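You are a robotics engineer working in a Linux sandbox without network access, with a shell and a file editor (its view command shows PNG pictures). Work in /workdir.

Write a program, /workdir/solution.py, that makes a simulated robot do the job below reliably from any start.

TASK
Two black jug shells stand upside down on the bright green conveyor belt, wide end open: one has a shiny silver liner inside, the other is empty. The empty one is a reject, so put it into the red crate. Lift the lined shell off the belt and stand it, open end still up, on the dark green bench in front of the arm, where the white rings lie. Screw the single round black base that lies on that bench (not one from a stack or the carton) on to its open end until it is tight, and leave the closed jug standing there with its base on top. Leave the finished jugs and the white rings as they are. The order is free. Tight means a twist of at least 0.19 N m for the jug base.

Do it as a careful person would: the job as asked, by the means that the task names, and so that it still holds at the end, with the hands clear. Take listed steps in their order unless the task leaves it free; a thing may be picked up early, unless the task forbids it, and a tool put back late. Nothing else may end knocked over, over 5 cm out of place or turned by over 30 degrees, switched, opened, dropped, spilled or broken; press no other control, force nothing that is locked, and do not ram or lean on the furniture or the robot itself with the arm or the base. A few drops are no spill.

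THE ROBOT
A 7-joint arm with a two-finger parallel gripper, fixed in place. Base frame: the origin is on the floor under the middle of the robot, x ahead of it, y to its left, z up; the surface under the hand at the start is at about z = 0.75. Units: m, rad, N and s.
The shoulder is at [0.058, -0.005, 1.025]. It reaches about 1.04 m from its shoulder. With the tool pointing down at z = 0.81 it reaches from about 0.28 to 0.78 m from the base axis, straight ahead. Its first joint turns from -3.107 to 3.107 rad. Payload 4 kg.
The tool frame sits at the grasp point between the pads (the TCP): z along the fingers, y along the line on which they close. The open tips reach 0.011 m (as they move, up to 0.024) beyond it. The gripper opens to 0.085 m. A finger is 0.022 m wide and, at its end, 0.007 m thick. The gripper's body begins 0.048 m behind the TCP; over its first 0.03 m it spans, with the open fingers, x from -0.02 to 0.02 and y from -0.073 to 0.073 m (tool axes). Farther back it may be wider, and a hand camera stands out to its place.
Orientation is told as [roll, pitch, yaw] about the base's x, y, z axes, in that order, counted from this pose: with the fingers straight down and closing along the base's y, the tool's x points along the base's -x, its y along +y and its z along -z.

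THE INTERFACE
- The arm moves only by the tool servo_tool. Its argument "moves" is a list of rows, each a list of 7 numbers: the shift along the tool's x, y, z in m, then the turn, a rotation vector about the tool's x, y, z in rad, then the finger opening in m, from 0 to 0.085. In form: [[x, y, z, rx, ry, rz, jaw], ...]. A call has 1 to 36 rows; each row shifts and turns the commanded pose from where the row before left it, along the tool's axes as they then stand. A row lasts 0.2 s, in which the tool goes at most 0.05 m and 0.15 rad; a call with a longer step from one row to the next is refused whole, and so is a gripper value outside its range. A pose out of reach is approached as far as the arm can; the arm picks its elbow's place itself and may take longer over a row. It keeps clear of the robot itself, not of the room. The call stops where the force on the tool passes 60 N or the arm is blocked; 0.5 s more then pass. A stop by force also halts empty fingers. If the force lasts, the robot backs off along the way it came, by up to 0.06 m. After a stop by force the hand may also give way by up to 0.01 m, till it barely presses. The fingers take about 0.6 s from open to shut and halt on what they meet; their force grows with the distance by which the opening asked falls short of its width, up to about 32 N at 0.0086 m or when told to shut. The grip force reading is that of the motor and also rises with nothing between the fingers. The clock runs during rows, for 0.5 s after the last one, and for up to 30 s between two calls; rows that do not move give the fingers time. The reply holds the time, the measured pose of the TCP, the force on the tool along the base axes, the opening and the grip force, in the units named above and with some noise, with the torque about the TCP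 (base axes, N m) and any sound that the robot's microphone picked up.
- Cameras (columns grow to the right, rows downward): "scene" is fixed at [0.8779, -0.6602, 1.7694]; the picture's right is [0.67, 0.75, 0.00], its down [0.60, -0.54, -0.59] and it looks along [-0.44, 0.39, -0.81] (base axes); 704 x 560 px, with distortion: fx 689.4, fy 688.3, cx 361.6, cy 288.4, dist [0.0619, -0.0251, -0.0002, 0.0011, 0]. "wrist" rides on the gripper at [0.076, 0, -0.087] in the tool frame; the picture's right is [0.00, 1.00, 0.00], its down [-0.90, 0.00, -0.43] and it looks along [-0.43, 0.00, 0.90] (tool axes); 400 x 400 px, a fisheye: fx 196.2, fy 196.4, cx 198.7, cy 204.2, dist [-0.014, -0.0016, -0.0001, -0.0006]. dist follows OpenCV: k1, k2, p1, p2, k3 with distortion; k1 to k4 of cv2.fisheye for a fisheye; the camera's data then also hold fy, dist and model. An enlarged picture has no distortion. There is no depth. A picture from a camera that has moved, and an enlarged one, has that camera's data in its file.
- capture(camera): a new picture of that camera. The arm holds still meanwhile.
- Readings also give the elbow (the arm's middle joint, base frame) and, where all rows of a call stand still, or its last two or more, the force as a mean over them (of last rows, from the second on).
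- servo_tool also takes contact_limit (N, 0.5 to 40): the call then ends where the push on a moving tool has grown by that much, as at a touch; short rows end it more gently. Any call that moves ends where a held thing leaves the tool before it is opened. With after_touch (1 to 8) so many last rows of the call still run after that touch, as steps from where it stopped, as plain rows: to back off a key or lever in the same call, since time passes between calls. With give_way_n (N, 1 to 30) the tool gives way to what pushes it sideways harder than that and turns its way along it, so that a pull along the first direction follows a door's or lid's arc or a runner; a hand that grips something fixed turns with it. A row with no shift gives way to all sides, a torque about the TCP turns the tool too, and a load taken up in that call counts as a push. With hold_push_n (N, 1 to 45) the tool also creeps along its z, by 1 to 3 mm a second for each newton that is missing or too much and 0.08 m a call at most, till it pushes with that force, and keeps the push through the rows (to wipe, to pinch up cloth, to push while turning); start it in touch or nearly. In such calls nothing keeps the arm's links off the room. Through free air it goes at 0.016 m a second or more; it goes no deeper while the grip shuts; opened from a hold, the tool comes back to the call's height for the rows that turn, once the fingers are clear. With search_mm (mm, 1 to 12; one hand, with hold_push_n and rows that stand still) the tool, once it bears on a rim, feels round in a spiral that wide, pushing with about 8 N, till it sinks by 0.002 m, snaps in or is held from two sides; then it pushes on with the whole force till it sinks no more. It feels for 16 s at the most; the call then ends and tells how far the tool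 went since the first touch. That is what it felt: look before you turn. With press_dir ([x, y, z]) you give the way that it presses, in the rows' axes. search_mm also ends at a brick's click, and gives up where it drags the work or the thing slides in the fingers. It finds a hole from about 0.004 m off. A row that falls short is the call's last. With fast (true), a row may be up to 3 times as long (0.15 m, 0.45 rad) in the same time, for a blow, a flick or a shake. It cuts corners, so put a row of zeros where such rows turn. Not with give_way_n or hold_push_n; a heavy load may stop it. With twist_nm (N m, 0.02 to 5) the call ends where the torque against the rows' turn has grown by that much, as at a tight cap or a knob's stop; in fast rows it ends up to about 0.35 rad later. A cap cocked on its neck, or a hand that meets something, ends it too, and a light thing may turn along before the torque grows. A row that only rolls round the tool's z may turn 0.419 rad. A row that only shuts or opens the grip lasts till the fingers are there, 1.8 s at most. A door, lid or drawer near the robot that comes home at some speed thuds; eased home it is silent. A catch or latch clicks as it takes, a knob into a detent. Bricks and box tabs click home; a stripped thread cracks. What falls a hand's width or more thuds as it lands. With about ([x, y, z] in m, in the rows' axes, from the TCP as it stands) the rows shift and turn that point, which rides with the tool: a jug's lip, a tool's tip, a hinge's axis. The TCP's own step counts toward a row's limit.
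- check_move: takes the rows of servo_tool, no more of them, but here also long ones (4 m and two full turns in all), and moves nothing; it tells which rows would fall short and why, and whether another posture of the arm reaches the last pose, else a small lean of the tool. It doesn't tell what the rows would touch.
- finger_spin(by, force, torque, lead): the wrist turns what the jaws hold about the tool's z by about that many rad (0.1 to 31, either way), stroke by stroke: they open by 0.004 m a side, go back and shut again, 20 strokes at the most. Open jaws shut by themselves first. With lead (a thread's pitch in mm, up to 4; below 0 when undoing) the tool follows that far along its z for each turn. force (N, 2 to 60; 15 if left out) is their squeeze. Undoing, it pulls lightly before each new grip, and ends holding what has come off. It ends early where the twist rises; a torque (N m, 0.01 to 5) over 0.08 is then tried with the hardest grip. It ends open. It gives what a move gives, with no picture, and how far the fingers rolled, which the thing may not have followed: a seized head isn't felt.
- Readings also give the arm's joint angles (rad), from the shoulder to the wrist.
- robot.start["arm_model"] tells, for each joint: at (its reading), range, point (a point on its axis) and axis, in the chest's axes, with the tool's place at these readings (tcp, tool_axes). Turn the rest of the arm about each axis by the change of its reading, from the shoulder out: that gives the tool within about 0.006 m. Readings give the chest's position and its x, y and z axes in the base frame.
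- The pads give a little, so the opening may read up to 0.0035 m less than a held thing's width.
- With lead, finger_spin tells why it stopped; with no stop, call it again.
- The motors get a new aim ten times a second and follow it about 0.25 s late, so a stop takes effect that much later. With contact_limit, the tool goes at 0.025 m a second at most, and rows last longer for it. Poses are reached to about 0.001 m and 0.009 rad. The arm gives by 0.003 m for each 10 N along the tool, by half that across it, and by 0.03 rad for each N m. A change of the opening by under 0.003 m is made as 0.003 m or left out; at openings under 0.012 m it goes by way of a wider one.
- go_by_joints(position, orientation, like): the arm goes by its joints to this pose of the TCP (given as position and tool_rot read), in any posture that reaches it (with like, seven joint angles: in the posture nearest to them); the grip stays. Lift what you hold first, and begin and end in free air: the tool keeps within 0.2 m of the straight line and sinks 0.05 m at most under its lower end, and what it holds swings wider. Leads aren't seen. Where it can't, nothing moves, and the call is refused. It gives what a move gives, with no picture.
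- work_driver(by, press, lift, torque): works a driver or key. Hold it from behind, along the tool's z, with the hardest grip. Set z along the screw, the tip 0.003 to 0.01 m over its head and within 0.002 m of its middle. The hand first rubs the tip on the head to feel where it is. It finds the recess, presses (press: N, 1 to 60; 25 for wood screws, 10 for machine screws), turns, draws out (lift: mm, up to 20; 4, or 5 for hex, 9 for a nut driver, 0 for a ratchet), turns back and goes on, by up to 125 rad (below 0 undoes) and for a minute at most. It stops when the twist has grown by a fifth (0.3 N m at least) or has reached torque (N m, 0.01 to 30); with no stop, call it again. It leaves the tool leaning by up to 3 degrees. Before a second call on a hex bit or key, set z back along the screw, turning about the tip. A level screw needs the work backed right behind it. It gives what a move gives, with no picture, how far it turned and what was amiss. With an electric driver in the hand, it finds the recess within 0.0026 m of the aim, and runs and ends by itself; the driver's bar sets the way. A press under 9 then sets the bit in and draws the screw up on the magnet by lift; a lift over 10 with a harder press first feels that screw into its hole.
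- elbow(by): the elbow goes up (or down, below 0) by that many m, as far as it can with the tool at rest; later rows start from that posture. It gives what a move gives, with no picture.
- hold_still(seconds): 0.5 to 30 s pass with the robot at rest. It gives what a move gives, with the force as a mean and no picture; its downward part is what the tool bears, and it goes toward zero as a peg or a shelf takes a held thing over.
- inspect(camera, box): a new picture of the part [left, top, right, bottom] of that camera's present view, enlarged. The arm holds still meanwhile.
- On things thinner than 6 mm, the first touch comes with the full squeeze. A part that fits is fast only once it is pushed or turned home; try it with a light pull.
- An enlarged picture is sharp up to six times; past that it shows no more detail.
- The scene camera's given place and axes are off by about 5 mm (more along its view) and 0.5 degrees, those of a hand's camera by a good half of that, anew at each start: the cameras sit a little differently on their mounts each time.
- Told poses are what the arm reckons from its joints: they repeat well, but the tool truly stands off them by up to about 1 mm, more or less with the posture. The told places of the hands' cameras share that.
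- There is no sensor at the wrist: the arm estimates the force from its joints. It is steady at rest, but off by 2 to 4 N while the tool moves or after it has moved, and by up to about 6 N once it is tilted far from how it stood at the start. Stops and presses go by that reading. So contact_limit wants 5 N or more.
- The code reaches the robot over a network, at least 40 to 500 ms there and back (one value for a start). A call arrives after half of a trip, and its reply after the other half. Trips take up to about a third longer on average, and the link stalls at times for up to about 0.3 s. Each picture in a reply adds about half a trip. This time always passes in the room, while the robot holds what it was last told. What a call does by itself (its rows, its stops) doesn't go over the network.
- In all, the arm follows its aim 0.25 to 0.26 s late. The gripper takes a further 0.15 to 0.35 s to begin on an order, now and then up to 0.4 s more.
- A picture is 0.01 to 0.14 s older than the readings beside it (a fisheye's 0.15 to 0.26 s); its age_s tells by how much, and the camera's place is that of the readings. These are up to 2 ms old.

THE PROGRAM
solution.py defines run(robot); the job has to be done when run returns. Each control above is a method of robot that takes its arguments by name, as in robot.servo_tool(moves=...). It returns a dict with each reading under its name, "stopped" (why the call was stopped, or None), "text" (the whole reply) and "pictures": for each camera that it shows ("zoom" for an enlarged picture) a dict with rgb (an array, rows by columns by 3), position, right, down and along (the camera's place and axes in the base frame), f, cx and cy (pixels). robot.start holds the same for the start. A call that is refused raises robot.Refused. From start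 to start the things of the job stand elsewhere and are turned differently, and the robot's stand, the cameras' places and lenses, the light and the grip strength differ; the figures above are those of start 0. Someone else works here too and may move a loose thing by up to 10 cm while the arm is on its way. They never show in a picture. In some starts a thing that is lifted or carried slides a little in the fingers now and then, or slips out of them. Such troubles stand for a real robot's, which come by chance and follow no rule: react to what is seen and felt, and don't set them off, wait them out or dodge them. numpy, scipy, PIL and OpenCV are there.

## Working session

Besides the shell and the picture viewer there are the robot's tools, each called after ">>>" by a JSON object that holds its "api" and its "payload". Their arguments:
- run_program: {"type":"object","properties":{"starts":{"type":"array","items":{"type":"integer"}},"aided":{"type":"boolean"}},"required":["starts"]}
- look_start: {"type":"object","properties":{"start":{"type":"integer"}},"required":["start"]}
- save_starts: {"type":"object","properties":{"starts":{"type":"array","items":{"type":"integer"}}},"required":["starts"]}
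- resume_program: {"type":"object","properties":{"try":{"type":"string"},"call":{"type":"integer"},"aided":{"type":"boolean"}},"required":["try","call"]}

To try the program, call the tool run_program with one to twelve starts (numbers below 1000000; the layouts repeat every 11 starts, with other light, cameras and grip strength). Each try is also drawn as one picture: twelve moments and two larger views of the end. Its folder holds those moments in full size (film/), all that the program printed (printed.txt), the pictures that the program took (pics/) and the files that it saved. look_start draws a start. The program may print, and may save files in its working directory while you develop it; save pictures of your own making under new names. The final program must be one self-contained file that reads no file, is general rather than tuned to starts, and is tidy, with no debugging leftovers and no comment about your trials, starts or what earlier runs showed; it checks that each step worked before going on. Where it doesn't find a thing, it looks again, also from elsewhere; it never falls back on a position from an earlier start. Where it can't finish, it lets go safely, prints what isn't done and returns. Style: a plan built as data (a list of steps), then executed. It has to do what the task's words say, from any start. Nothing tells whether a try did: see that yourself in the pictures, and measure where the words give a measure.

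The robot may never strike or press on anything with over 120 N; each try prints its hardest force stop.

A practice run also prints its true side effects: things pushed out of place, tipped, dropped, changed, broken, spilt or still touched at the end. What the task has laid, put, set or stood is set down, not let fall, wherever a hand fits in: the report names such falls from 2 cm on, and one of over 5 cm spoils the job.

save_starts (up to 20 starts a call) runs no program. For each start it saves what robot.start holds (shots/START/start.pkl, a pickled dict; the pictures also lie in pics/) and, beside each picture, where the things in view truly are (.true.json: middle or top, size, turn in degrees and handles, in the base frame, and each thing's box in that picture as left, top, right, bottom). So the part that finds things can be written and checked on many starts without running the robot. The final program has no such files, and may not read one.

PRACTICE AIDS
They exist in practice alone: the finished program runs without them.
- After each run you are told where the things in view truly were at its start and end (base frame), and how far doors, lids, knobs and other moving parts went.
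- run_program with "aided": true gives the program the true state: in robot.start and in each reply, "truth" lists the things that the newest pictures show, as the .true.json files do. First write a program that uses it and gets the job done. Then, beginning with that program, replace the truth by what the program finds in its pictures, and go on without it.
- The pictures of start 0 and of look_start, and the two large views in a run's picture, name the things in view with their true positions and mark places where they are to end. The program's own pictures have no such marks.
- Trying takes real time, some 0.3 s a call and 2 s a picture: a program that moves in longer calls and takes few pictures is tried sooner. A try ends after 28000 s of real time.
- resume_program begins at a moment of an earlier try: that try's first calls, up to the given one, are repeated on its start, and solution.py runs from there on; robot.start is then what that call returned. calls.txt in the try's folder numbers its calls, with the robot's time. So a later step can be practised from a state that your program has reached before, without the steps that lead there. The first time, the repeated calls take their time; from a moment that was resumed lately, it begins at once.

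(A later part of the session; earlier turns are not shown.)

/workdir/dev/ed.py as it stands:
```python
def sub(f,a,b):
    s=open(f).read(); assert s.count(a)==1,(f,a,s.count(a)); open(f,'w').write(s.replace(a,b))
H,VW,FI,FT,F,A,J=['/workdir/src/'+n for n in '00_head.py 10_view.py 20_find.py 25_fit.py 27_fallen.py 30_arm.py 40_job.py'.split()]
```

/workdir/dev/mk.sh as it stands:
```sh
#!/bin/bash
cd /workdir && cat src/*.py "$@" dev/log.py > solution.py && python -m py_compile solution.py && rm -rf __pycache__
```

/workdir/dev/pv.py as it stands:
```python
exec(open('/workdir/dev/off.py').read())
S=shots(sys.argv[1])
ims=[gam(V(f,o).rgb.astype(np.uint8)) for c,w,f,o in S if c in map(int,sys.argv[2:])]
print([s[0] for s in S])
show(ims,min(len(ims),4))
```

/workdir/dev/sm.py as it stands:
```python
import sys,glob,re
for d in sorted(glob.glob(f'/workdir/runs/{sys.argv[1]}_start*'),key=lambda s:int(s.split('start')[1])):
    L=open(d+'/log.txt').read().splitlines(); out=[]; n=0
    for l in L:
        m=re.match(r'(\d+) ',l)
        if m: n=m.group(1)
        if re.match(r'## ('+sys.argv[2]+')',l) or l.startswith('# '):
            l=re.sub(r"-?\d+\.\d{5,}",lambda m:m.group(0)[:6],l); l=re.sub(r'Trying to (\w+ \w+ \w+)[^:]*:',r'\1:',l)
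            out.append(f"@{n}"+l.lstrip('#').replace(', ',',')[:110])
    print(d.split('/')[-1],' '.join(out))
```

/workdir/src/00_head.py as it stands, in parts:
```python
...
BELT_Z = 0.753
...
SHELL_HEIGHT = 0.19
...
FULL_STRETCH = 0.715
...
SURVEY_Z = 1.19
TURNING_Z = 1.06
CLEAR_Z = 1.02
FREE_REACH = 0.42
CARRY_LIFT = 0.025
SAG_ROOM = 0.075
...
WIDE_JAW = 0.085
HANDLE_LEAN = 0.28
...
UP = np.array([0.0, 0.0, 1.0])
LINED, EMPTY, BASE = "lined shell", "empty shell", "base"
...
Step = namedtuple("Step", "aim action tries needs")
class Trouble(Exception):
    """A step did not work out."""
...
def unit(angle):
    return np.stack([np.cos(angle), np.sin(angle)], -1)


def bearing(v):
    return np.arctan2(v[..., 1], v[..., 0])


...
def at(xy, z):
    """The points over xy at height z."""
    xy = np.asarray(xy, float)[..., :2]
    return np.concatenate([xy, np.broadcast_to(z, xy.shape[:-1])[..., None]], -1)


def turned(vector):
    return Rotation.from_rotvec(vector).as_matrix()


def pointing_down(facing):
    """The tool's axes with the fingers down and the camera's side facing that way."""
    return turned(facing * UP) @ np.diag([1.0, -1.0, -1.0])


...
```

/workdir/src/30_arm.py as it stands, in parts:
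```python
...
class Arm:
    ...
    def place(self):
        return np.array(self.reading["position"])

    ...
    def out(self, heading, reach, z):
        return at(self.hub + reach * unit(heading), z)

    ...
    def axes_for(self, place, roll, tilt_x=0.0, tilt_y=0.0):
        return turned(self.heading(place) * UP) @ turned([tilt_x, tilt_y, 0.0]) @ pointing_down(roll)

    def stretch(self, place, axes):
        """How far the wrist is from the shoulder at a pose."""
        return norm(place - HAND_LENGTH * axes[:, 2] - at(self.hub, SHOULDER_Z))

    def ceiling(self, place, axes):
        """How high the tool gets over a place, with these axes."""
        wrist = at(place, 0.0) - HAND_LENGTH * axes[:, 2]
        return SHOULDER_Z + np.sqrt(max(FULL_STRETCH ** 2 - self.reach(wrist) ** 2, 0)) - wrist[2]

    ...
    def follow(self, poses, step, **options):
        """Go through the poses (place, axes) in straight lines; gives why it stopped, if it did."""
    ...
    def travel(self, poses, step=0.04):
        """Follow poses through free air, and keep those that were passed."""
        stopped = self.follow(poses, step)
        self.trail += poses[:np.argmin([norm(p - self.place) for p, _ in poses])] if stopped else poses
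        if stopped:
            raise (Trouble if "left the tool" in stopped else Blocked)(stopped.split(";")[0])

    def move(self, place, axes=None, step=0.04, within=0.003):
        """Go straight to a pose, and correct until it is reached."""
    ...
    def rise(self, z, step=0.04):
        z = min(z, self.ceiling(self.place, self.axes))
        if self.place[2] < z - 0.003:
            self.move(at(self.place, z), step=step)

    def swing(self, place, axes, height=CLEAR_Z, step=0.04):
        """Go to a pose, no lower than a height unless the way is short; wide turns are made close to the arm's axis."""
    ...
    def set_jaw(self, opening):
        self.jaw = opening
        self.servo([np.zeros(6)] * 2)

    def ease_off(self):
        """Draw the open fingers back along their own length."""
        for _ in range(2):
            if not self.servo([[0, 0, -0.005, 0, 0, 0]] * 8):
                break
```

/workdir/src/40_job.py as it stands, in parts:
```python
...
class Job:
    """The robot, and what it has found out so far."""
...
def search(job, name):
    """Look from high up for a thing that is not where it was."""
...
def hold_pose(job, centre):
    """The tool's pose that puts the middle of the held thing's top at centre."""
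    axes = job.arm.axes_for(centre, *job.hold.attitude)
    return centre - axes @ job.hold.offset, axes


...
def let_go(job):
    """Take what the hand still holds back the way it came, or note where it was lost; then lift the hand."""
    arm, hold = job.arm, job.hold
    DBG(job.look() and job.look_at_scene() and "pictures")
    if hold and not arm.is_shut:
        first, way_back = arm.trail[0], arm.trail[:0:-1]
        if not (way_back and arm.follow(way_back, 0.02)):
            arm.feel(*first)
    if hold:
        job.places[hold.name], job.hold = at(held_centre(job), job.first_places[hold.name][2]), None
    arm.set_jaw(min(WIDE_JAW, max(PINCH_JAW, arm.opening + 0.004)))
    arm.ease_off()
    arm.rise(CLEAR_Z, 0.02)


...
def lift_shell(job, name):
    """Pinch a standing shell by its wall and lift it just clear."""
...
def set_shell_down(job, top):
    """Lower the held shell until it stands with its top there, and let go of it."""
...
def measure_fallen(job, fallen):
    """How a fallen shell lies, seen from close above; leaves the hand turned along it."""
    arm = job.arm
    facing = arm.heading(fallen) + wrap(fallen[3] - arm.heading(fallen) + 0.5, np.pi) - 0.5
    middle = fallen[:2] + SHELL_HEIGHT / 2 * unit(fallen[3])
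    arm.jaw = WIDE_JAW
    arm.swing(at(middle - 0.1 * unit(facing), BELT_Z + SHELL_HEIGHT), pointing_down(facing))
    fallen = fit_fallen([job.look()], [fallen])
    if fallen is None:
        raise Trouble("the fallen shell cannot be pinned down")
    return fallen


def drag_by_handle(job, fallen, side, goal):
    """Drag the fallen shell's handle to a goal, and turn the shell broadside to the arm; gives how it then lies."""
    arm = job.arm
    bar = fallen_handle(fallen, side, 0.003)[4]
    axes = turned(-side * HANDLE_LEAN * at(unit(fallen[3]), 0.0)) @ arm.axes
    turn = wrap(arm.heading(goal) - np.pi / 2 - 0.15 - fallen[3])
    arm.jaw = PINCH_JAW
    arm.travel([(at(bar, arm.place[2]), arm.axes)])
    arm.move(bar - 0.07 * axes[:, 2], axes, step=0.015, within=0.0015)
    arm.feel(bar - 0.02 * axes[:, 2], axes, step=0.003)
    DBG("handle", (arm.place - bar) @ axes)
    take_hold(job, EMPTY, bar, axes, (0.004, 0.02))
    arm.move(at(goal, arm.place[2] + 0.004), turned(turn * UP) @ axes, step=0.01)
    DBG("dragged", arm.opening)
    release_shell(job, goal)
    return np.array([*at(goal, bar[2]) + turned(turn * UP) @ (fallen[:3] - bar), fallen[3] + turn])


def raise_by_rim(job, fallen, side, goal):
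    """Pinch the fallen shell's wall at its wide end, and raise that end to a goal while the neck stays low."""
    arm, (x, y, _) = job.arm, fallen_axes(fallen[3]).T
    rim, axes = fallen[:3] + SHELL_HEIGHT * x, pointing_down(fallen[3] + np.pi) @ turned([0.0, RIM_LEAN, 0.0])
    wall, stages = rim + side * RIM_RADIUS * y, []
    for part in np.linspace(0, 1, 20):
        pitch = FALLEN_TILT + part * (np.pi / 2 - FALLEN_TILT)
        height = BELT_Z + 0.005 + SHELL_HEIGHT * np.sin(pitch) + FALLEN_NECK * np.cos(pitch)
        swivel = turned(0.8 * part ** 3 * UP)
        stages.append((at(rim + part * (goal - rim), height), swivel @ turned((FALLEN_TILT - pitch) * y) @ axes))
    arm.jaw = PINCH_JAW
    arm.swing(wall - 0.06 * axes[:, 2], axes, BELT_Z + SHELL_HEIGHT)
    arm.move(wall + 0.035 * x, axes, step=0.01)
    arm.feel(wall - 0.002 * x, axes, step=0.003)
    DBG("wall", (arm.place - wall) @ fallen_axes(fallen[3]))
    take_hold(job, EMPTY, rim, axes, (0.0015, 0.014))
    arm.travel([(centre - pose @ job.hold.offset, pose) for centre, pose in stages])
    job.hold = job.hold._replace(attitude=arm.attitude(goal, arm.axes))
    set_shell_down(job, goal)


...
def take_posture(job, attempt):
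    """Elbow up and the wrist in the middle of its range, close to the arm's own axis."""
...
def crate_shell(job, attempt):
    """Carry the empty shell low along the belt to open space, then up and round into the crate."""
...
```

```bash
cd /workdir && python - <<'P'
exec(open('/workdir/dev/ed.py').read())
sub(A,'''    def ceiling(self, place, axes):''','''    def reaching(self, place, axes):
        """These axes, with the fingers leaning outwards as far as it takes to reach a place."""
        for lean in np.linspace(0.0, 0.5, 11):
            leaning = turned(lean * at(unit(self.heading(place) - np.pi / 2), 0.0)) @ axes
            if self.stretch(place, leaning) < FULL_STRETCH:
                return leaning
        raise Trouble("the place is out of reach")

    def ceiling(self, place, axes):''')
sub(J,'''    middle = fallen[:2] + SHELL_HEIGHT / 2 * unit(fallen[3])
    arm.jaw = WIDE_JAW
    arm.swing(at(middle - 0.1 * unit(facing), BELT_Z + SHELL_HEIGHT), pointing_down(facing))
''','''    place = at(fallen[:2] + SHELL_HEIGHT / 2 * (unit(fallen[3]) - unit(facing)), OVER_FALLEN_Z)
    arm.jaw = WIDE_JAW
    arm.swing(place, arm.reaching(place, pointing_down(facing)))
''')
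sub(J,'''    axes = turned(-side * HANDLE_LEAN * at(unit(fallen[3]), 0.0)) @ arm.axes
''','''    axes = turned(-side * HANDLE_LEAN * at(unit(fallen[3]), 0.0)) @ pointing_down(bearing(arm.axes[:, 0]))
    axes = arm.reaching(at(bar, OVER_FALLEN_Z), axes)
''')
sub(J,'''    arm.travel([(at(bar, arm.place[2]), arm.axes)])
    arm.move(bar - 0.07 * axes[:, 2], axes, step=0.015, within=0.0015)
''','''    arm.swing(bar - 0.07 * axes[:, 2], axes, OVER_FALLEN_Z, 0.02)
''')
sub(J,"arm.swing(wall - 0.06 * axes[:, 2], axes, BELT_Z + SHELL_HEIGHT)","arm.swing(wall - 0.06 * axes[:, 2], axes, OVER_FALLEN_Z)")
sub(H,'CLEAR_Z = 1.02\n','CLEAR_Z = 1.02\nOVER_FALLEN_Z = 0.935\n')
P
cat > dev/xdrop.py <<'P'

def topple(job, attempt):
    arm = job.arm
    start = job.first_places[LINED]
    heading, reach = arm.heading(start) + 0.05, arm.reach(start) - 0.06
    lift_shell(job, EMPTY)
    arm.move(*hold_pose(job, arm.out(heading, reach, start[2] + CARRY_LIFT)), step=0.02)
    rng = np.random.default_rng(int(abs(job.camera_shift[0]) * 1e7))
    way = heading + rng.choice([0, 0, 0.7, -0.7, 1.5, -1.2])
    arm.travel([(arm.place + 0.05 * UP, turned(0.2 * at(unit(way + np.pi / 2), 0.0)) @ arm.axes)])
    arm.set_jaw(0.04); arm.ease_off(); arm.set_jaw(0.0)
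    DBG("toppled", way - heading)
    let_go(job)
def again(job, attempt): crate_shell(job, attempt + 1)
PLAN = PLAN[:5] + [Step("topple", topple, 1, [stand_shell_on_bench]), Step("crate", again, 2, [topple])]
P
dev/mk.sh dev/xdrop.py
```

```text
(no output)
```

>>> {"api": "run_program", "payload": {"starts": [0,1,2,3,4,6], "aided": true}}

```text
start 0: the program ran to its end; ended at 199 s after 102 calls; force stops 0; side effects: none; picture: runs/054_start0/film.png
truly, at the start (base frame, m): empty jug shell middle [0.68, -0.346, 0.848], turned -135.0 degrees; reject crate middle [0.537, 0.018, 0.82], turned -142.0 degrees; jug shell middle [0.534, -0.484, 0.848], turned 15.0 degrees; near bench top [0.218, -0.359, 0.75], turned -135.0 degrees; silicone seal ring middle [0.23, -0.252, 0.752], turned -135.0 degrees
truly, at the end (base frame, m): empty jug shell middle [0.542, 0.038, 0.849], turned -98.0 degrees; reject crate middle [0.537, 0.018, 0.82], turned -142.0 degrees; jug shell middle [0.244, -0.384, 0.845], turned -76.0 degrees; near bench top [0.218, -0.359, 0.75], turned -135.0 degrees
truly, parts that move: pressure screw turns from 0 (shut) to 900 (open) degrees: 0 at the start, 0 to 0 on the way, 0 at the end

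start 1: the program ran to its end; ended at 156 s after 99 calls; force stops 0; side effects: none; picture: runs/054_start1/film.png
truly, at the start (base frame, m): empty jug shell middle [0.675, 0.236, 0.848], turned -90.0 degrees; reject crate middle [0.332, 0.404, 0.82], turned 69.0 degrees; jug shell middle [0.67, 0.035, 0.848], turned 60.0 degrees; near bench top [0.358, -0.1, 0.75], turned -90.0 degrees; silicone seal ring middle [0.632, -0.268, 0.925], turned 68.0 degrees; vacuum jug middle [0.618, -0.26, 0.855], turned -31.0 degrees; vacuum jug's liner middle [0.632, -0.268, 0.847], turned 68.0 degrees; silicone seal ring middle [0.63, -0.415, 0.925], turned 105.0 degrees; jug base middle [0.298, -0.3, 0.758], turned -90.0 degrees; pressure screw middle [0.298, -0.3, 0.758], turned to 0.0 degrees (shut 0.0, open 900.0); vacuum jug middle [0.623, -0.4, 0.855], turned -63.0 degrees; vacuum jug's liner middle [0.63, -0.415, 0.847], turned 105.0 degrees; silicone seal ring middle [0.765, -0.274, 0.925], turned -6.0 degrees; silicone seal ring middle [0.29, -0.015, 0.752], turned -90.0 degrees; jug base middle [0.632, -0.268, 0.761], turned -31.0 degrees; vacuum jug middle [0.756, -0.262, 0.855], turned -53.0 degrees
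truly, at the end (base frame, m): empty jug shell middle [0.318, 0.421, 0.849], turned -37.0 degrees; reject crate middle [0.332, 0.404, 0.82], turned 69.0 degrees; jug shell middle [0.396, -0.093, 0.845], turned -30.0 degrees; near bench top [0.358, -0.1, 0.75], turned -90.0 degrees
truly, parts that move: pressure screw turns from 0 (shut) to 900 (open) degrees: 0 at the start, 0 to 0 on the way, 0 at the end

start 2: the program ran to its end; ended at 195 s after 105 calls; force stops 0; side effects: none; picture: runs/054_start2/film.png
truly, at the start (base frame, m): empty jug shell middle [0.725, 0.136, 0.848], turned -90.0 degrees; reject crate middle [0.346, 0.302, 0.82], turned 89.0 degrees; jug shell middle [0.72, -0.065, 0.848], turned 60.0 degrees; near bench top [0.408, -0.2, 0.75], turned -90.0 degrees; jug base middle [0.348, -0.4, 0.758], turned -90.0 degrees; pressure screw middle [0.348, -0.4, 0.758], turned to 0.0 degrees (shut 0.0, open 900.0); silicone seal ring middle [0.34, -0.115, 0.752], turned -90.0 degrees
truly, at the end (base frame, m): empty jug shell middle [0.341, 0.32, 0.849], turned -52.0 degrees; reject crate middle [0.346, 0.302, 0.82], turned 89.0 degrees; jug shell middle [0.44, -0.196, 0.845], turned -29.0 degrees; near bench top [0.408, -0.2, 0.75], turned -90.0 degrees
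truly, parts that move: pressure screw turns from 0 (shut) to 900 (open) degrees: 0 at the start, 0 to 0 on the way, 0 at the end

start 3: the program ran to its end; ended at 165 s after 99 calls; force stops 0; side effects: none; picture: runs/054_start3/film.png
truly, at the start (base frame, m): empty jug shell middle [0.675, 0.236, 0.848], turned -90.0 degrees; reject crate middle [0.305, 0.45, 0.82], turned 90.0 degrees; jug shell middle [0.67, 0.035, 0.848], turned 60.0 degrees; near bench top [0.358, -0.1, 0.75], turned -90.0 degrees; silicone seal ring middle [0.632, -0.268, 0.925], turned 68.0 degrees
truly, at the end (base frame, m): empty jug shell middle [0.296, 0.463, 0.849], turned -40.0 degrees; reject crate middle [0.305, 0.45, 0.82], turned 90.0 degrees; jug shell middle [0.398, -0.095, 0.845], turned -32.0 degrees; near bench top [0.358, -0.1, 0.75], turned -90.0 degrees
truly, parts that move: pressure screw turns from 0 (shut) to 900 (open) degrees: 0 at the start, 0 to 0 on the way, 0 at the end

start 4: the program ran to its end; ended at 185 s after 99 calls; force stops 0; side effects: none; picture: runs/054_start4/film.png
truly, at the start (base frame, m): empty jug shell middle [0.725, 0.136, 0.848], turned -90.0 degrees; reject crate middle [0.392, 0.277, 0.82], turned 83.0 degrees; jug shell middle [0.72, -0.065, 0.848], turned 60.0 degrees; near bench top [0.408, -0.2, 0.75], turned -90.0 degrees
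truly, at the end (base frame, m): empty jug shell middle [0.382, 0.295, 0.849], turned -53.0 degrees; reject crate middle [0.392, 0.277, 0.82], turned 83.0 degrees; jug shell middle [0.439, -0.194, 0.845], turned -28.0 degrees; near bench top [0.408, -0.2, 0.75], turned -90.0 degrees
truly, parts that move: pressure screw turns from 0 (shut) to 900 (open) degrees: 0 at the start, 0 to 0 on the way, 0 at the end

start 6: the program ran to its end; ended at 212 s after 105 calls; force stops 0; side effects: none; picture: runs/054_start6/film.png
truly, at the start (base frame, m): empty jug shell middle [0.68, -0.346, 0.848], turned -135.0 degrees; reject crate middle [0.565, -0.008, 0.82], turned 60.0 degrees; jug shell middle [0.534, -0.484, 0.848], turned 15.0 degrees; near bench top [0.218, -0.359, 0.75], turned -135.0 degrees; silicone seal ring middle [0.313, -0.126, 0.752], turned -115.0 degrees
truly, at the end (base frame, m): empty jug shell middle [0.58, 0.015, 0.849], turned -104.0 degrees; reject crate middle [0.565, -0.008, 0.82], turned 60.0 degrees; jug shell middle [0.249, -0.386, 0.845], turned -76.0 degrees; near bench top [0.218, -0.359, 0.75], turned -135.0 degrees
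truly, parts that move: pressure screw turns from 0 (shut) to 900 (open) degrees: 0 at the start, 0 to 0 on the way, 0 at the end
```

```bash
cd /workdir; python dev/sm.py 054 'toppled|fallen|handle|wall'; python - <<'P'
exec(open('/workdir/dev/ed.py').read())
sub('/workdir/dev/xdrop.py','''    arm.travel([(arm.place + 0.05 * UP, turned(0.2 * at(unit(way + np.pi / 2), 0.0)) @ arm.axes)])
    arm.set_jaw(0.04); arm.ease_off(); arm.set_jaw(0.0)
''','''    rim = arm.out(heading, reach - 0.02, start[2])
    set_shell_down(job, rim)
    arm.jaw = 0.0
    p = rim - at(0.085 * unit(way), 0.0)
    arm.swing(p, pointing_down(way))
    q = rim + at(0.04 * unit(way), 0.0)
    arm.follow([(q, arm.axes)], 0.03)
''')
P
dev/mk.sh dev/xdrop.py
```

```text
054_start0 @64 toppled 1.5
054_start1 @61 toppled -0.7
054_start2 @67 toppled 0.0
054_start3 @61 toppled -0.7
054_start4 @61 toppled 0.0
054_start6 @67 toppled 1.5
```

>>> {"api": "run_program", "payload": {"starts": [0,1,2,3,4,6], "aided": true}}

```text
start 0: the program ran to its end; ended at 302 s after 141 calls; force stops 0; side effects: none; picture: runs/055_start0/film.png
truly, at the start (base frame, m): empty jug shell middle [0.68, -0.346, 0.848], turned -135.0 degrees; reject crate middle [0.537, 0.018, 0.82], turned -142.0 degrees; jug shell middle [0.534, -0.484, 0.848], turned 15.0 degrees; near bench top [0.218, -0.359, 0.75], turned -135.0 degrees; silicone seal ring middle [0.23, -0.252, 0.752], turned -135.0 degrees
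truly, at the end (base frame, m): empty jug shell middle [0.549, 0.035, 0.849], turned -124.0 degrees; reject crate middle [0.537, 0.018, 0.82], turned -142.0 degrees; jug shell middle [0.27, -0.375, 0.845], turned -77.0 degrees
truly, parts that move: pressure screw turns from 0 (shut) to 900 (open) degrees: 0 at the start, 0 to 0 on the way, 0 at the end

start 1: the program ran to its end; ended at 230 s after 123 calls; force stops 0; side effects: none; picture: runs/055_start1/film.png
truly, at the start (base frame, m): empty jug shell middle [0.675, 0.236, 0.848], turned -90.0 degrees; reject crate middle [0.332, 0.404, 0.82], turned 69.0 degrees; jug shell middle [0.67, 0.035, 0.848], turned 60.0 degrees; near bench top [0.358, -0.1, 0.75], turned -90.0 degrees; silicone seal ring middle [0.632, -0.268, 0.925], turned 68.0 degrees; vacuum jug middle [0.618, -0.26, 0.855], turned -31.0 degrees; vacuum jug's liner middle [0.632, -0.268, 0.847], turned 68.0 degrees; silicone seal ring middle [0.63, -0.415, 0.925], turned 105.0 degrees; jug base middle [0.298, -0.3, 0.758], turned -90.0 degrees; pressure screw middle [0.298, -0.3, 0.758], turned to 0.0 degrees (shut 0.0, open 900.0); vacuum jug middle [0.623, -0.4, 0.855], turned -63.0 degrees; vacuum jug's liner middle [0.63, -0.415, 0.847], turned 105.0 degrees; silicone seal ring middle [0.765, -0.274, 0.925], turned -6.0 degrees; silicone seal ring middle [0.29, -0.015, 0.752], turned -90.0 degrees; jug base middle [0.632, -0.268, 0.761], turned -31.0 degrees; vacuum jug middle [0.756, -0.262, 0.855], turned -53.0 degrees
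truly, at the end (base frame, m): empty jug shell middle [0.327, 0.427, 0.849], turned -77.0 degrees; reject crate middle [0.332, 0.404, 0.82], turned 69.0 degrees; jug shell middle [0.397, -0.093, 0.845], turned -28.0 degrees; near bench top [0.358, -0.1, 0.75], turned -90.0 degrees
truly, parts that move: pressure screw turns from 0 (shut) to 900 (open) degrees: 0 at the start, 0 to 0 on the way, 0 at the end

start 2: the program ran to its end; ended at 316 s after 149 calls; force stops 0; side effects: none; picture: runs/055_start2/film.png
truly, at the start (base frame, m): empty jug shell middle [0.725, 0.136, 0.848], turned -90.0 degrees; reject crate middle [0.346, 0.302, 0.82], turned 89.0 degrees; jug shell middle [0.72, -0.065, 0.848], turned 60.0 degrees; near bench top [0.408, -0.2, 0.75], turned -90.0 degrees; jug base middle [0.348, -0.4, 0.758], turned -90.0 degrees; pressure screw middle [0.348, -0.4, 0.758], turned to 0.0 degrees (shut 0.0, open 900.0); silicone seal ring middle [0.34, -0.115, 0.752], turned -90.0 degrees
truly, at the end (base frame, m): empty jug shell middle [0.347, 0.322, 0.849], turned -79.0 degrees; reject crate middle [0.346, 0.302, 0.82], turned 89.0 degrees; jug shell middle [0.44, -0.195, 0.845], turned -29.0 degrees; near bench top [0.408, -0.2, 0.75], turned -90.0 degrees
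truly, parts that move: pressure screw turns from 0 (shut) to 900 (open) degrees: 0 at the start, 0 to 0 on the way, 0 at the end
Trying to crate: the fingers have not got hold of the empty shell

start 3: the program ran to its end; ended at 294 s after 148 calls; force stops 0; side effects: none; picture: runs/055_start3/film.png
truly, at the start (base frame, m): empty jug shell middle [0.675, 0.236, 0.848], turned -90.0 degrees; reject crate middle [0.305, 0.45, 0.82], turned 90.0 degrees; jug shell middle [0.67, 0.035, 0.848], turned 60.0 degrees; near bench top [0.358, -0.1, 0.75], turned -90.0 degrees; silicone seal ring middle [0.632, -0.268, 0.925], turned 68.0 degrees
truly, at the end (base frame, m): empty jug shell middle [0.312, 0.466, 0.849], turned -82.0 degrees; reject crate middle [0.305, 0.45, 0.82], turned 90.0 degrees; jug shell middle [0.396, -0.093, 0.845], turned -32.0 degrees; near bench top [0.358, -0.1, 0.75], turned -90.0 degrees
truly, parts that move: pressure screw turns from 0 (shut) to 900 (open) degrees: 0 at the start, 0 to 0 on the way, 0 at the end
Trying to crate: the fingers have not got hold of the empty shell

start 4: the program ran to its end; ended at 260 s after 123 calls; force stops 0; side effects: none; picture: runs/055_start4/film.png
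truly, at the start (base frame, m): empty jug shell middle [0.725, 0.136, 0.848], turned -90.0 degrees; reject crate middle [0.392, 0.277, 0.82], turned 83.0 degrees; jug shell middle [0.72, -0.065, 0.848], turned 60.0 degrees; near bench top [0.408, -0.2, 0.75], turned -90.0 degrees
truly, at the end (base frame, m): empty jug shell middle [0.388, 0.267, 0.849], turned 99.0 degrees; reject crate middle [0.388, 0.281, 0.82], turned 83.0 degrees; jug shell middle [0.441, -0.194, 0.845], turned -31.0 degrees; near bench top [0.408, -0.2, 0.75], turned -90.0 degrees
truly, parts that move: pressure screw turns from 0 (shut) to 900 (open) degrees: 0 at the start, 0 to 0 on the way, 0 at the end

start 6: the program ran to its end; ended at 281 s after 124 calls; force stops 0; side effects: none; picture: runs/055_start6/film.png
truly, at the start (base frame, m): empty jug shell middle [0.68, -0.346, 0.848], turned -135.0 degrees; reject crate middle [0.565, -0.008, 0.82], turned 60.0 degrees; jug shell middle [0.534, -0.484, 0.848], turned 15.0 degrees; near bench top [0.218, -0.359, 0.75], turned -135.0 degrees; silicone seal ring middle [0.313, -0.126, 0.752], turned -115.0 degrees
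truly, at the end (base frame, m): empty jug shell middle [0.59, 0.007, 0.849], turned -145.0 degrees; reject crate middle [0.565, -0.008, 0.82], turned 60.0 degrees; jug shell middle [0.248, -0.385, 0.845], turned -75.0 degrees; near bench top [0.218, -0.359, 0.75], turned -135.0 degrees
truly, parts that move: pressure screw turns from 0 (shut) to 900 (open) degrees: 0 at the start, 0 to 0 on the way, 0 at the end
```

```bash
cd /workdir; python dev/sm.py 055 'toppled|fallen|handle|wall'
```

```text
055_start0 @77 toppled 0.7 @95 fallen [[0.5581,-0.4287,0.8008,5.9698],[0.7429,-0.5049,0.8004,8.9]] [0.8572,0.5828] @98 fallen [[0.5566,-0.4252,0.7983,5.9549]] [0.8182] @101 handle [-0.0011,-0.0007,-0.0211] @108 fallen [[0.5513,-0.2322,0.8001,3.9325]] [0.8707] @112 wall [-0.0013,-0.0001,-0.0001]
055_start1 @62 toppled 0.0 @80 fallen [[0.654,0.0856,0.7984,0.346],[0.8656,0.1348,0.8047,3.2354]] [0.901,0.6757] @83 fallen [[0.6501,0.0853,0.7972,0.3384]] [0.7585] @86 handle [0.0005,-0.0006,-0.0219] @93 fallen [[0.4984,0.2072,0.7994,-1.4698]] [0.8648] @97 wall [-0.0018,-0.0006,0.0]
055_start2 @62 toppled 0.0 @80 fallen [[0.697,-0.0524,0.7981,0.1172],[0.9095,-0.0555,0.806,2.9825]] [0.8773,0.7139] @83 fallen [[0.6998,-0.0544,0.8012,0.1438]] [0.9841] @86 handle [0.0004,-0.0004,-0.0185] @87 Trying to crate: the fingers have not got hold of the empty shell @105 fallen [[0.7176,-0.1027,0.798,0.4094],[0.8679,0.0226,0.8043,3.5297]] [0.9168,0.5712] @108 fallen [[0.7165,-0.099,0.7959,0.3825]] [0.9591] @111 handle [0.0003,0.0004,-0.0227] @119 fallen [[0.5616,0.1335,0.8004,-1.5336]] [0.9248] @123 wall [-0.0029,-0.0001,0.0001]
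055_start3 @62 toppled 0.7 @80 fallen [[0.6503,0.0187,0.7991,0.0868],[0.8492,0.0057,0.8032,2.9123]] [0.9191,0.6267] @83 fallen [[0.6498,0.0221,0.8003,0.0937]] [0.9628] @86 handle [0.0003,-0.0001,-0.0213] @87 Trying to crate: the fingers have not got hold of the empty shell @105 fallen [[0.6658,-0.0284,0.799,0.4825],[0.8661,0.0414,0.8059,3.321]] [0.8714,0.5809] @108 fallen [[0.6638,-0.0255,0.799,0.4779]] [0.8007] @111 handle [0.0,0.0002,-0.0198] @118 fallen [[0.4958,0.2005,0.7961,-1.4356]] [0.7596] @122 wall [-0.0017,-0.0002,0.0006]
055_start4 @62 toppled 1.5 @80 fallen [[0.6441,-0.0173,0.7998,2.6017],[0.4707,0.0654,0.7961,5.9618]] [0.7018,0.5377] @83 fallen [[0.6497,-0.0087,0.7967,2.6904]] [0.7103] @85 handle [-0.0008,0.0013,-0.0229] @93 fallen [[0.7657,0.1248,0.7969,4.5256]] [0.8737] @97 wall [-0.0022,-0.0002,0.0001]
055_start6 @63 toppled 0.0 @81 fallen [[0.5591,-0.4234,0.7996,5.8079],[0.7392,-0.5457,0.8054,8.6989]] [0.8842,0.6715] @84 fallen [[0.5571,-0.4205,0.7982,5.8067]] [0.812] @87 handle [0.0006,-0.0,-0.022] @93 fallen [[0.5486,-0.2301,0.7979,3.9314]] [0.833] @97 wall [-0.0018,0.0007,0.0008]
```

```bash
cd /workdir && grep -E "^(84|85|86|87) " runs/055_start2/log.txt runs/055_start3/log.txt | cut -d: -f2- | sed -E 's/<[^ ]*//; s/ jug .*//; s/q\[[^]]*\]//' | cut -c1-190; grep -o "^[0-9]* [a-z_]*\|jug s\[[^]]*\]" runs/055_start0/log.txt | paste -sd' ' | sed -E 's/ ([0-9]+ [a-z_]+)/\n\1/g' | grep "jug s" | awk '{if($4!=p) print; p=$4}' | tail -5; python dev/pv.py 055_start2 77 83 89 108
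```

```text
84 swing [36] t167.1 [0.749,0.0554,0.9156] [0.285,0.059,-3.026] F[-1.7,2.8,1.2] Tz 0.08 o 0.0244 0.1  || empty[0.789,-0.029,0.822]-75/81
85 swing [5] t168.9 [0.749,0.0542,0.8301] [0.284,0.061,-3.028] F[-2.3,1.8,1.2] Tz -0.01 o 0.0244 0.1  || empty[0.797,-0.042,0.814]-71/82
86 feel [17,7.0] t173.1 [0.753,0.0423,0.7815] [0.286,0.053,-3.027] F[-1.6,3.5,-1.0] Tz 0.0 o 0.0244 0.0  || empty[0.798,-0.048,0.809]-69/83
87 set_jaw [2] t174.7 [0.7529,0.0428,0.7819] [0.285,0.054,-3.026] F[-1.8,3.5,-0.9] Tz 0.01 o 0.0 14.0  || empty[0.798,-0.048,0.809]-69/83
84 swing [36] t152.0 [0.707,0.1299,0.8655] [0.281,0.003,-3.056] F[-0.5,2.1,1.9] Tz 0.01 o 0.0244 0.1  || empty[0.742,0.037,0.82]-75/82
85 swing [2] t153.0 [0.7076,0.1295,0.8302] [0.283,0.001,-3.056] F[-1.1,1.9,2.3] Tz 0.26 o 0.0244 0.1  || empty[0.744,0.03,0.814]-72/82
86 feel [17,7.0] t157.0 [0.7084,0.1165,0.7834] [0.283,0.003,-3.056] F[-0.9,0.5,1.3] Tz 0.08 o 0.0241 0.0  || empty[0.745,0.023,0.81]-70/82
87 set_jaw [2] t158.6 [0.7085,0.1165,0.7835] [0.283,0.003,-3.056] F[-0.4,-0.3,1.2] Tz 0.08 o 0.0 32.8  || empty[0.74,0.036,0.806]-70/81
37 set_jaw jug s[0.532,-0.484,0.848]
38 move jug s[0.532,-0.484,0.873]
41 move jug s[0.261,-0.378,0.848]
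42 feel jug s[0.261,-0.377,0.848]
43 set_jaw jug s[0.27,-0.375,0.845]
[5, 8, 11, 14, 15, 18, 21, 24, 27, 30, 31, 34, 40, 47, 50, 56, 64, 65, 71, 74, 77, 80, 83, 89, 90, 96, 99, 102, 105, 108, 119, 131, 137, 141, 149]
```

View /workdir/dev/t.png

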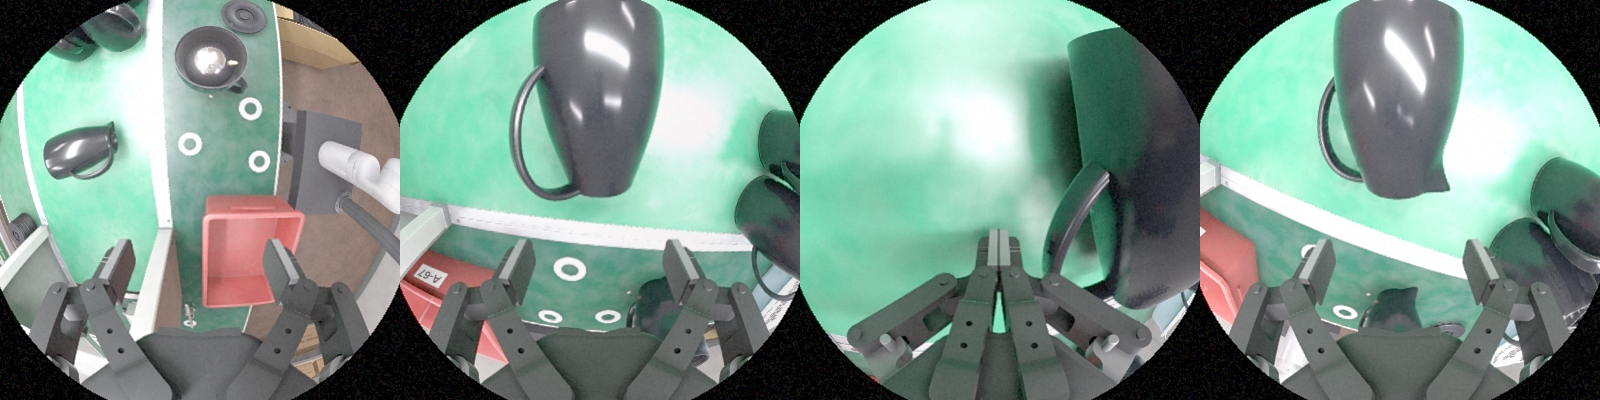

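```bash
cd /workdir && python - <<'P'
import glob,re,numpy as np
for d in sorted(glob.glob('runs/037_*')+glob.glob('runs/039_*')):
    L=[l for l in open(d+'/log.txt') if ' q[' in l]
    Q=np.array([eval(re.search(r' q(\[[^]]*\])',l).group(1)) for l in L])
    g=[i for i,l in enumerate(L) if 'go_by_joints' in l][0]
    k=np.abs(Q[:,2]).argmax()
    print(d[9:],'before',Q[g-1][:3].tolist(),'after',Q[g].tolist(),'max j3',Q[k,2],L[k].split()[0],L[k].split()[1][:30],'max j1',np.abs(Q[:,0]).max(),'j7',np.abs(Q[:,6]).max())
P
```

```text
start128 before [-0.5, 0.0, 0.1] after [-0.5, 0.0, 0.1, 1.4, -0.0, 1.7, -1.6] max j3 0.8 108 spin<run_base_down max j1 2.8 j7 2.6
start129 before [-0.4, 0.0, 0.4] after [-0.4, 0.0, 0.4, 1.4, -0.0, 1.7, -1.6] max j3 1.0 109 swing<measure_base<look_on_she max j1 2.8 j7 2.5
start130 before [0.9, 0.0, 0.0] after [0.9, 0.0, 0.0, 1.4, 0.0, 1.7, -1.6] max j3 1.0 12 swing<look_round<survey max j1 2.5 j7 2.5
start131 before [-0.7, 0.0, 0.1] after [-0.7, 0.0, 0.1, 1.4, -0.0, 1.7, -1.6] max j3 -1.1 105 swing<<lambda><home_in max j1 2.5 j7 2.5
start132 before [-0.9, 0.0, 0.4] after [-0.9, 0.0, 0.4, 1.4, -0.0, 1.7, -1.6] max j3 0.8 105 spin<run_base_down max j1 2.9 j7 2.5
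start133 before [0.3, 0.0, 0.0] after [0.3, 0.0, 0.0, 1.4, 0.0, 1.7, -1.6] max j3 0.8 12 swing<look_round<survey max j1 2.2 j7 2.8
start134 before [-1.2, 0.3, -1.6] after [-0.1, 0.0, -0.2, 1.4, 0.0, 1.7, -1.6] max j3 -1.6 1 take_posture max j1 2.5 j7 2.8
start135 before [0.3, 0.0, -0.0] after [0.3, 0.0, 0.0, 1.4, 0.0, 1.7, -1.6] max j3 0.8 12 swing<look_round<survey max j1 2.1 j7 2.8
start136 before [-1.0, 0.2, -1.4] after [-0.1, 0.0, -0.2, 1.4, 0.0, 1.7, -1.6] max j3 -1.4 1 take_posture max j1 2.5 j7 2.8
start137 before [-1.0, 0.0, 0.0] after [-1.0, 0.0, 0.0, 1.4, -0.0, 1.7, -1.6] max j3 0.9 169 swing<measure_base<look_on_she max j1 2.9 j7 2.5
start138 before [-1.0, 0.2, -1.3] after [-0.1, 0.0, -0.2, 1.4, 0.0, 1.7, -1.6] max j3 -1.3 1 take_posture max j1 2.8 j7 2.9
start139 before [-0.0, 0.0, 0.2] after [-0.1, 0.0, 0.1, 1.4, -0.0, 1.7, -1.6] max j3 -0.8 382 crate_shell max j1 2.8 j7 2.9
start140 before [-0.1, 0.0, 0.6] after [-0.6, 0.0, 0.0, 1.4, -0.0, 1.7, -1.6] max j3 0.8 129 spin<run_base_down max j1 2.8 j7 2.6
start141 before [-0.6, 0.0, 0.3] after [-0.6, 0.0, 0.3, 1.4, -0.0, 1.7, -1.6] max j3 -1.0 155 swing<<lambda><home_in max j1 2.5 j7 2.5
start142 before [0.1, 0.0, -0.4] after [0.2, 0.0, -0.2, 1.4, 0.0, 1.7, -1.6] max j3 -1.0 102 swing<<lambda><home_in max j1 2.5 j7 2.7
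start143 before [-0.2, 0.0, 0.2] after [-0.2, 0.0, 0.2, 1.4, -0.0, 1.7, -1.6] max j3 0.8 105 spin<run_base_down max j1 2.8 j7 2.8
start144 before [0.8, 0.0, 0.0] after [0.8, 0.0, 0.0, 1.4, 0.0, 1.7, -1.6] max j3 1.0 12 swing<look_round<survey max j1 2.2 j7 2.5
start145 before [0.1, 0.0, -0.5] after [0.5, 0.0, -0.1, 1.4, 0.0, 1.7, -1.6] max j3 0.9 12 swing<look_round<survey max j1 2.4 j7 2.5
start146 before [-0.2, 0.0, 0.4] after [-0.2, 0.0, 0.4, 1.4, -0.0, 1.7, -1.6] max j3 2.5 350 move<pinch_base<lay_base_on_sh max j1 3.1 j7 2.5
start147 before [0.4, 0.0, -0.2] after [0.4, 0.0, -0.1, 1.4, 0.0, 1.7, -1.6] max j3 -1.0 100 swing<<lambda><home_in max j1 2.5 j7 2.6
start148 before [-0.4, 0.0, 0.5] after [-0.4, 0.0, 0.5, 1.4, -0.0, 1.7, -1.6] max j3 0.8 3 swing<look_round<survey max j1 2.7 j7 2.6
start149 before [-0.8, 0.0, 0.4] after [-0.8, 0.0, 0.4, 1.4, -0.0, 1.7, -1.6] max j3 0.9 105 spin<run_base_down max j1 2.8 j7 2.5
start150 before [-1.4, 0.0, 0.0] after [-1.4, 0.0, 0.0, 1.4, -0.0, 1.7, -1.6] max j3 -0.9 12 swing<look_round<survey max j1 3.0 j7 2.6
start151 before [-0.2, 0.0, 0.2] after [-0.3, 0.0, 0.2, 1.4, -0.0, 1.7, -1.6] max j3 0.9 109 spin<run_base_down max j1 2.8 j7 2.7
```

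```bash
cd /workdir && python - <<'P'
import glob,re,numpy as np
out=[]
for d in sorted(glob.glob('runs/037_*')+glob.glob('runs/039_*')):
    L=[l for l in open(d+'/log.txt') if ' q[' in l and 'feel<lift_shell' in l]
    out.append([eval(re.search(r' q(\[[^]]*\])',l).group(1))[2] for l in L])
print(out)
P
cat > dev/x.py <<'P'

def run(robot):
    job = Job(robot); arm = job.arm
    def q(t): print(t, np.round(arm.reading['joint angles'], 2), arm.reading['time_s'], np.round(arm.place, 3))
    take_posture(job, 0); q('posture')
    for reach in (0.36, 0.42):
        place = arm.out(0.0, reach, SURVEY_Z); arm.swing(place, arm.axes_for(place, -np.pi / 2))
        arm.reading = robot.elbow(by=-0.04); q('down')
        arm.reading = robot.elbow(by=0.15); q('up'); print(arm.reading['text'][-200:].replace('\n', ' | '))
        try:
            arm.reading = robot.elbow(by=0.15); q('up again')
        except robot.Refused as e: print('refused', e)
P
dev/mk.sh dev/x.py
```

```text
[[-0.3, 0.2], [-0.1, 0.3], [-0.1, -0.1], [-0.5, 0.1], [-0.3, 0.2], [-0.5, 0.3], [-0.4, -0.1], [-0.5, 0.1], [-0.4, -0.1], [-0.5, 0.5], [-0.3, 0.2], [-0.1, -0.4], [-0.3, -0.3, 0.4], [-0.4, 0.1], [-0.3, -0.2], [-0.2, 0.3], [-0.4, 0.3], [-0.2, -0.0], [-0.5, 2.3], [-0.2, 0.2], [-0.1], [-0.3, 0.4, 0.7, 0.7], [-0.6, 0.3], [-0.1, 0.4]]
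```

>>> {"api": "run_program", "payload": {"starts": [3], "aided": true}}

```text
start 3: the program ran to its end; ended at 23 s after 10 calls; force stops 0; side effects: none; picture: runs/056_start3/film.png
truly, at the start (base frame, m): empty jug shell middle [0.675, 0.236, 0.848], turned -90.0 degrees; reject crate middle [0.305, 0.45, 0.82], turned 90.0 degrees; jug shell middle [0.67, 0.035, 0.848], turned 60.0 degrees; near bench top [0.358, -0.1, 0.75], turned -90.0 degrees; silicone seal ring middle [0.632, -0.268, 0.925], turned 68.0 degrees
truly, at the end (base frame, m): empty jug shell middle [0.675, 0.236, 0.848], turned -90.0 degrees; reject crate middle [0.305, 0.45, 0.82], turned 90.0 degrees; jug shell middle [0.67, 0.035, 0.848], turned 60.0 degrees; near bench top [0.358, -0.1, 0.75], turned -90.0 degrees; jug shell's liner middle [0.678, 0.048, 0.855], turned -100.0 degrees; silicone seal ring middle [0.632, -0.268, 0.925], turned 68.0 degrees; vacuum jug middle [0.618, -0.26, 0.855], turned -31.0 degrees; silicone seal ring middle [0.453, 0.082, 0.752], turned -50.0 degrees
posture [-0.01  0.02  0.19  1.38 -0.    1.75 -1.56] 6.1 [ 0.374 -0.062  1.19 ]
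down [ 1.06  0.41  1.71  1.3  -0.43  1.88 -1.04] 11.6 [ 0.42 -0.    1.19]
up [ 0.6   0.13  0.73  1.29 -0.09  1.76 -1.46] 14.3 [0.42 0.   1.19]
758, -1.461] | elbow: [0.1111, 0.026, 1.4422] | out of reach, approached as far as the arm can: row 1 | chest position: [0.0001, -0.0, 1.0247] | chest axes: [[1.0, 0.0, 0.0], [0.0, 1.0, 0.0], [0.0, 0.0, 1.0]]
up again [ 0.6   0.13  0.73  1.29 -0.09  1.76 -1.46] 15.2 [0.419 0.    1.19 ]
down [ 0.76  0.51  1.51  1.1  -0.55  1.94 -1.06] 19.0 [ 0.48 -0.    1.19]
up [ 0.52  0.31  0.82  1.1  -0.24  1.82 -1.35] 21.2 [ 0.48 -0.    1.19]
819, -1.349] | elbow: [0.181, 0.0599, 1.4229] | out of reach, approached as far as the arm can: row 1 | chest position: [0.0001, -0.0, 1.0247] | chest axes: [[1.0, 0.0, 0.0], [0.0, 1.0, 0.0], [0.0, 0.0, 1.0]]
up again [ 0.3   0.28  0.47  1.09 -0.13  1.8  -1.45] 22.8 [ 0.48 -0.    1.19]
```

```bash
cd /workdir && python - <<'P'
exec(open('/workdir/dev/ed.py').read())
sub(J,'''    arm.ease_off()
    arm.rise(CLEAR_Z, 0.02)
''','''    arm.ease_off()
    arm.rise(CLEAR_Z, 0.02)
    arm.reading = job.robot.elbow(by=0.15)
''')
sub(J,"or note where it was lost; then lift the hand.","or note where it was lost; then lift hand and elbow.")
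P
dev/final.sh; dev/mk.sh; cp -r src dev/old/src_g
```

```text
unused []
undefined {'trouble'}
stand_shell_on_bench unused {'attempt'}
stand_clear unused {'attempt'}
long [] lines 1343 blank runs 0
```

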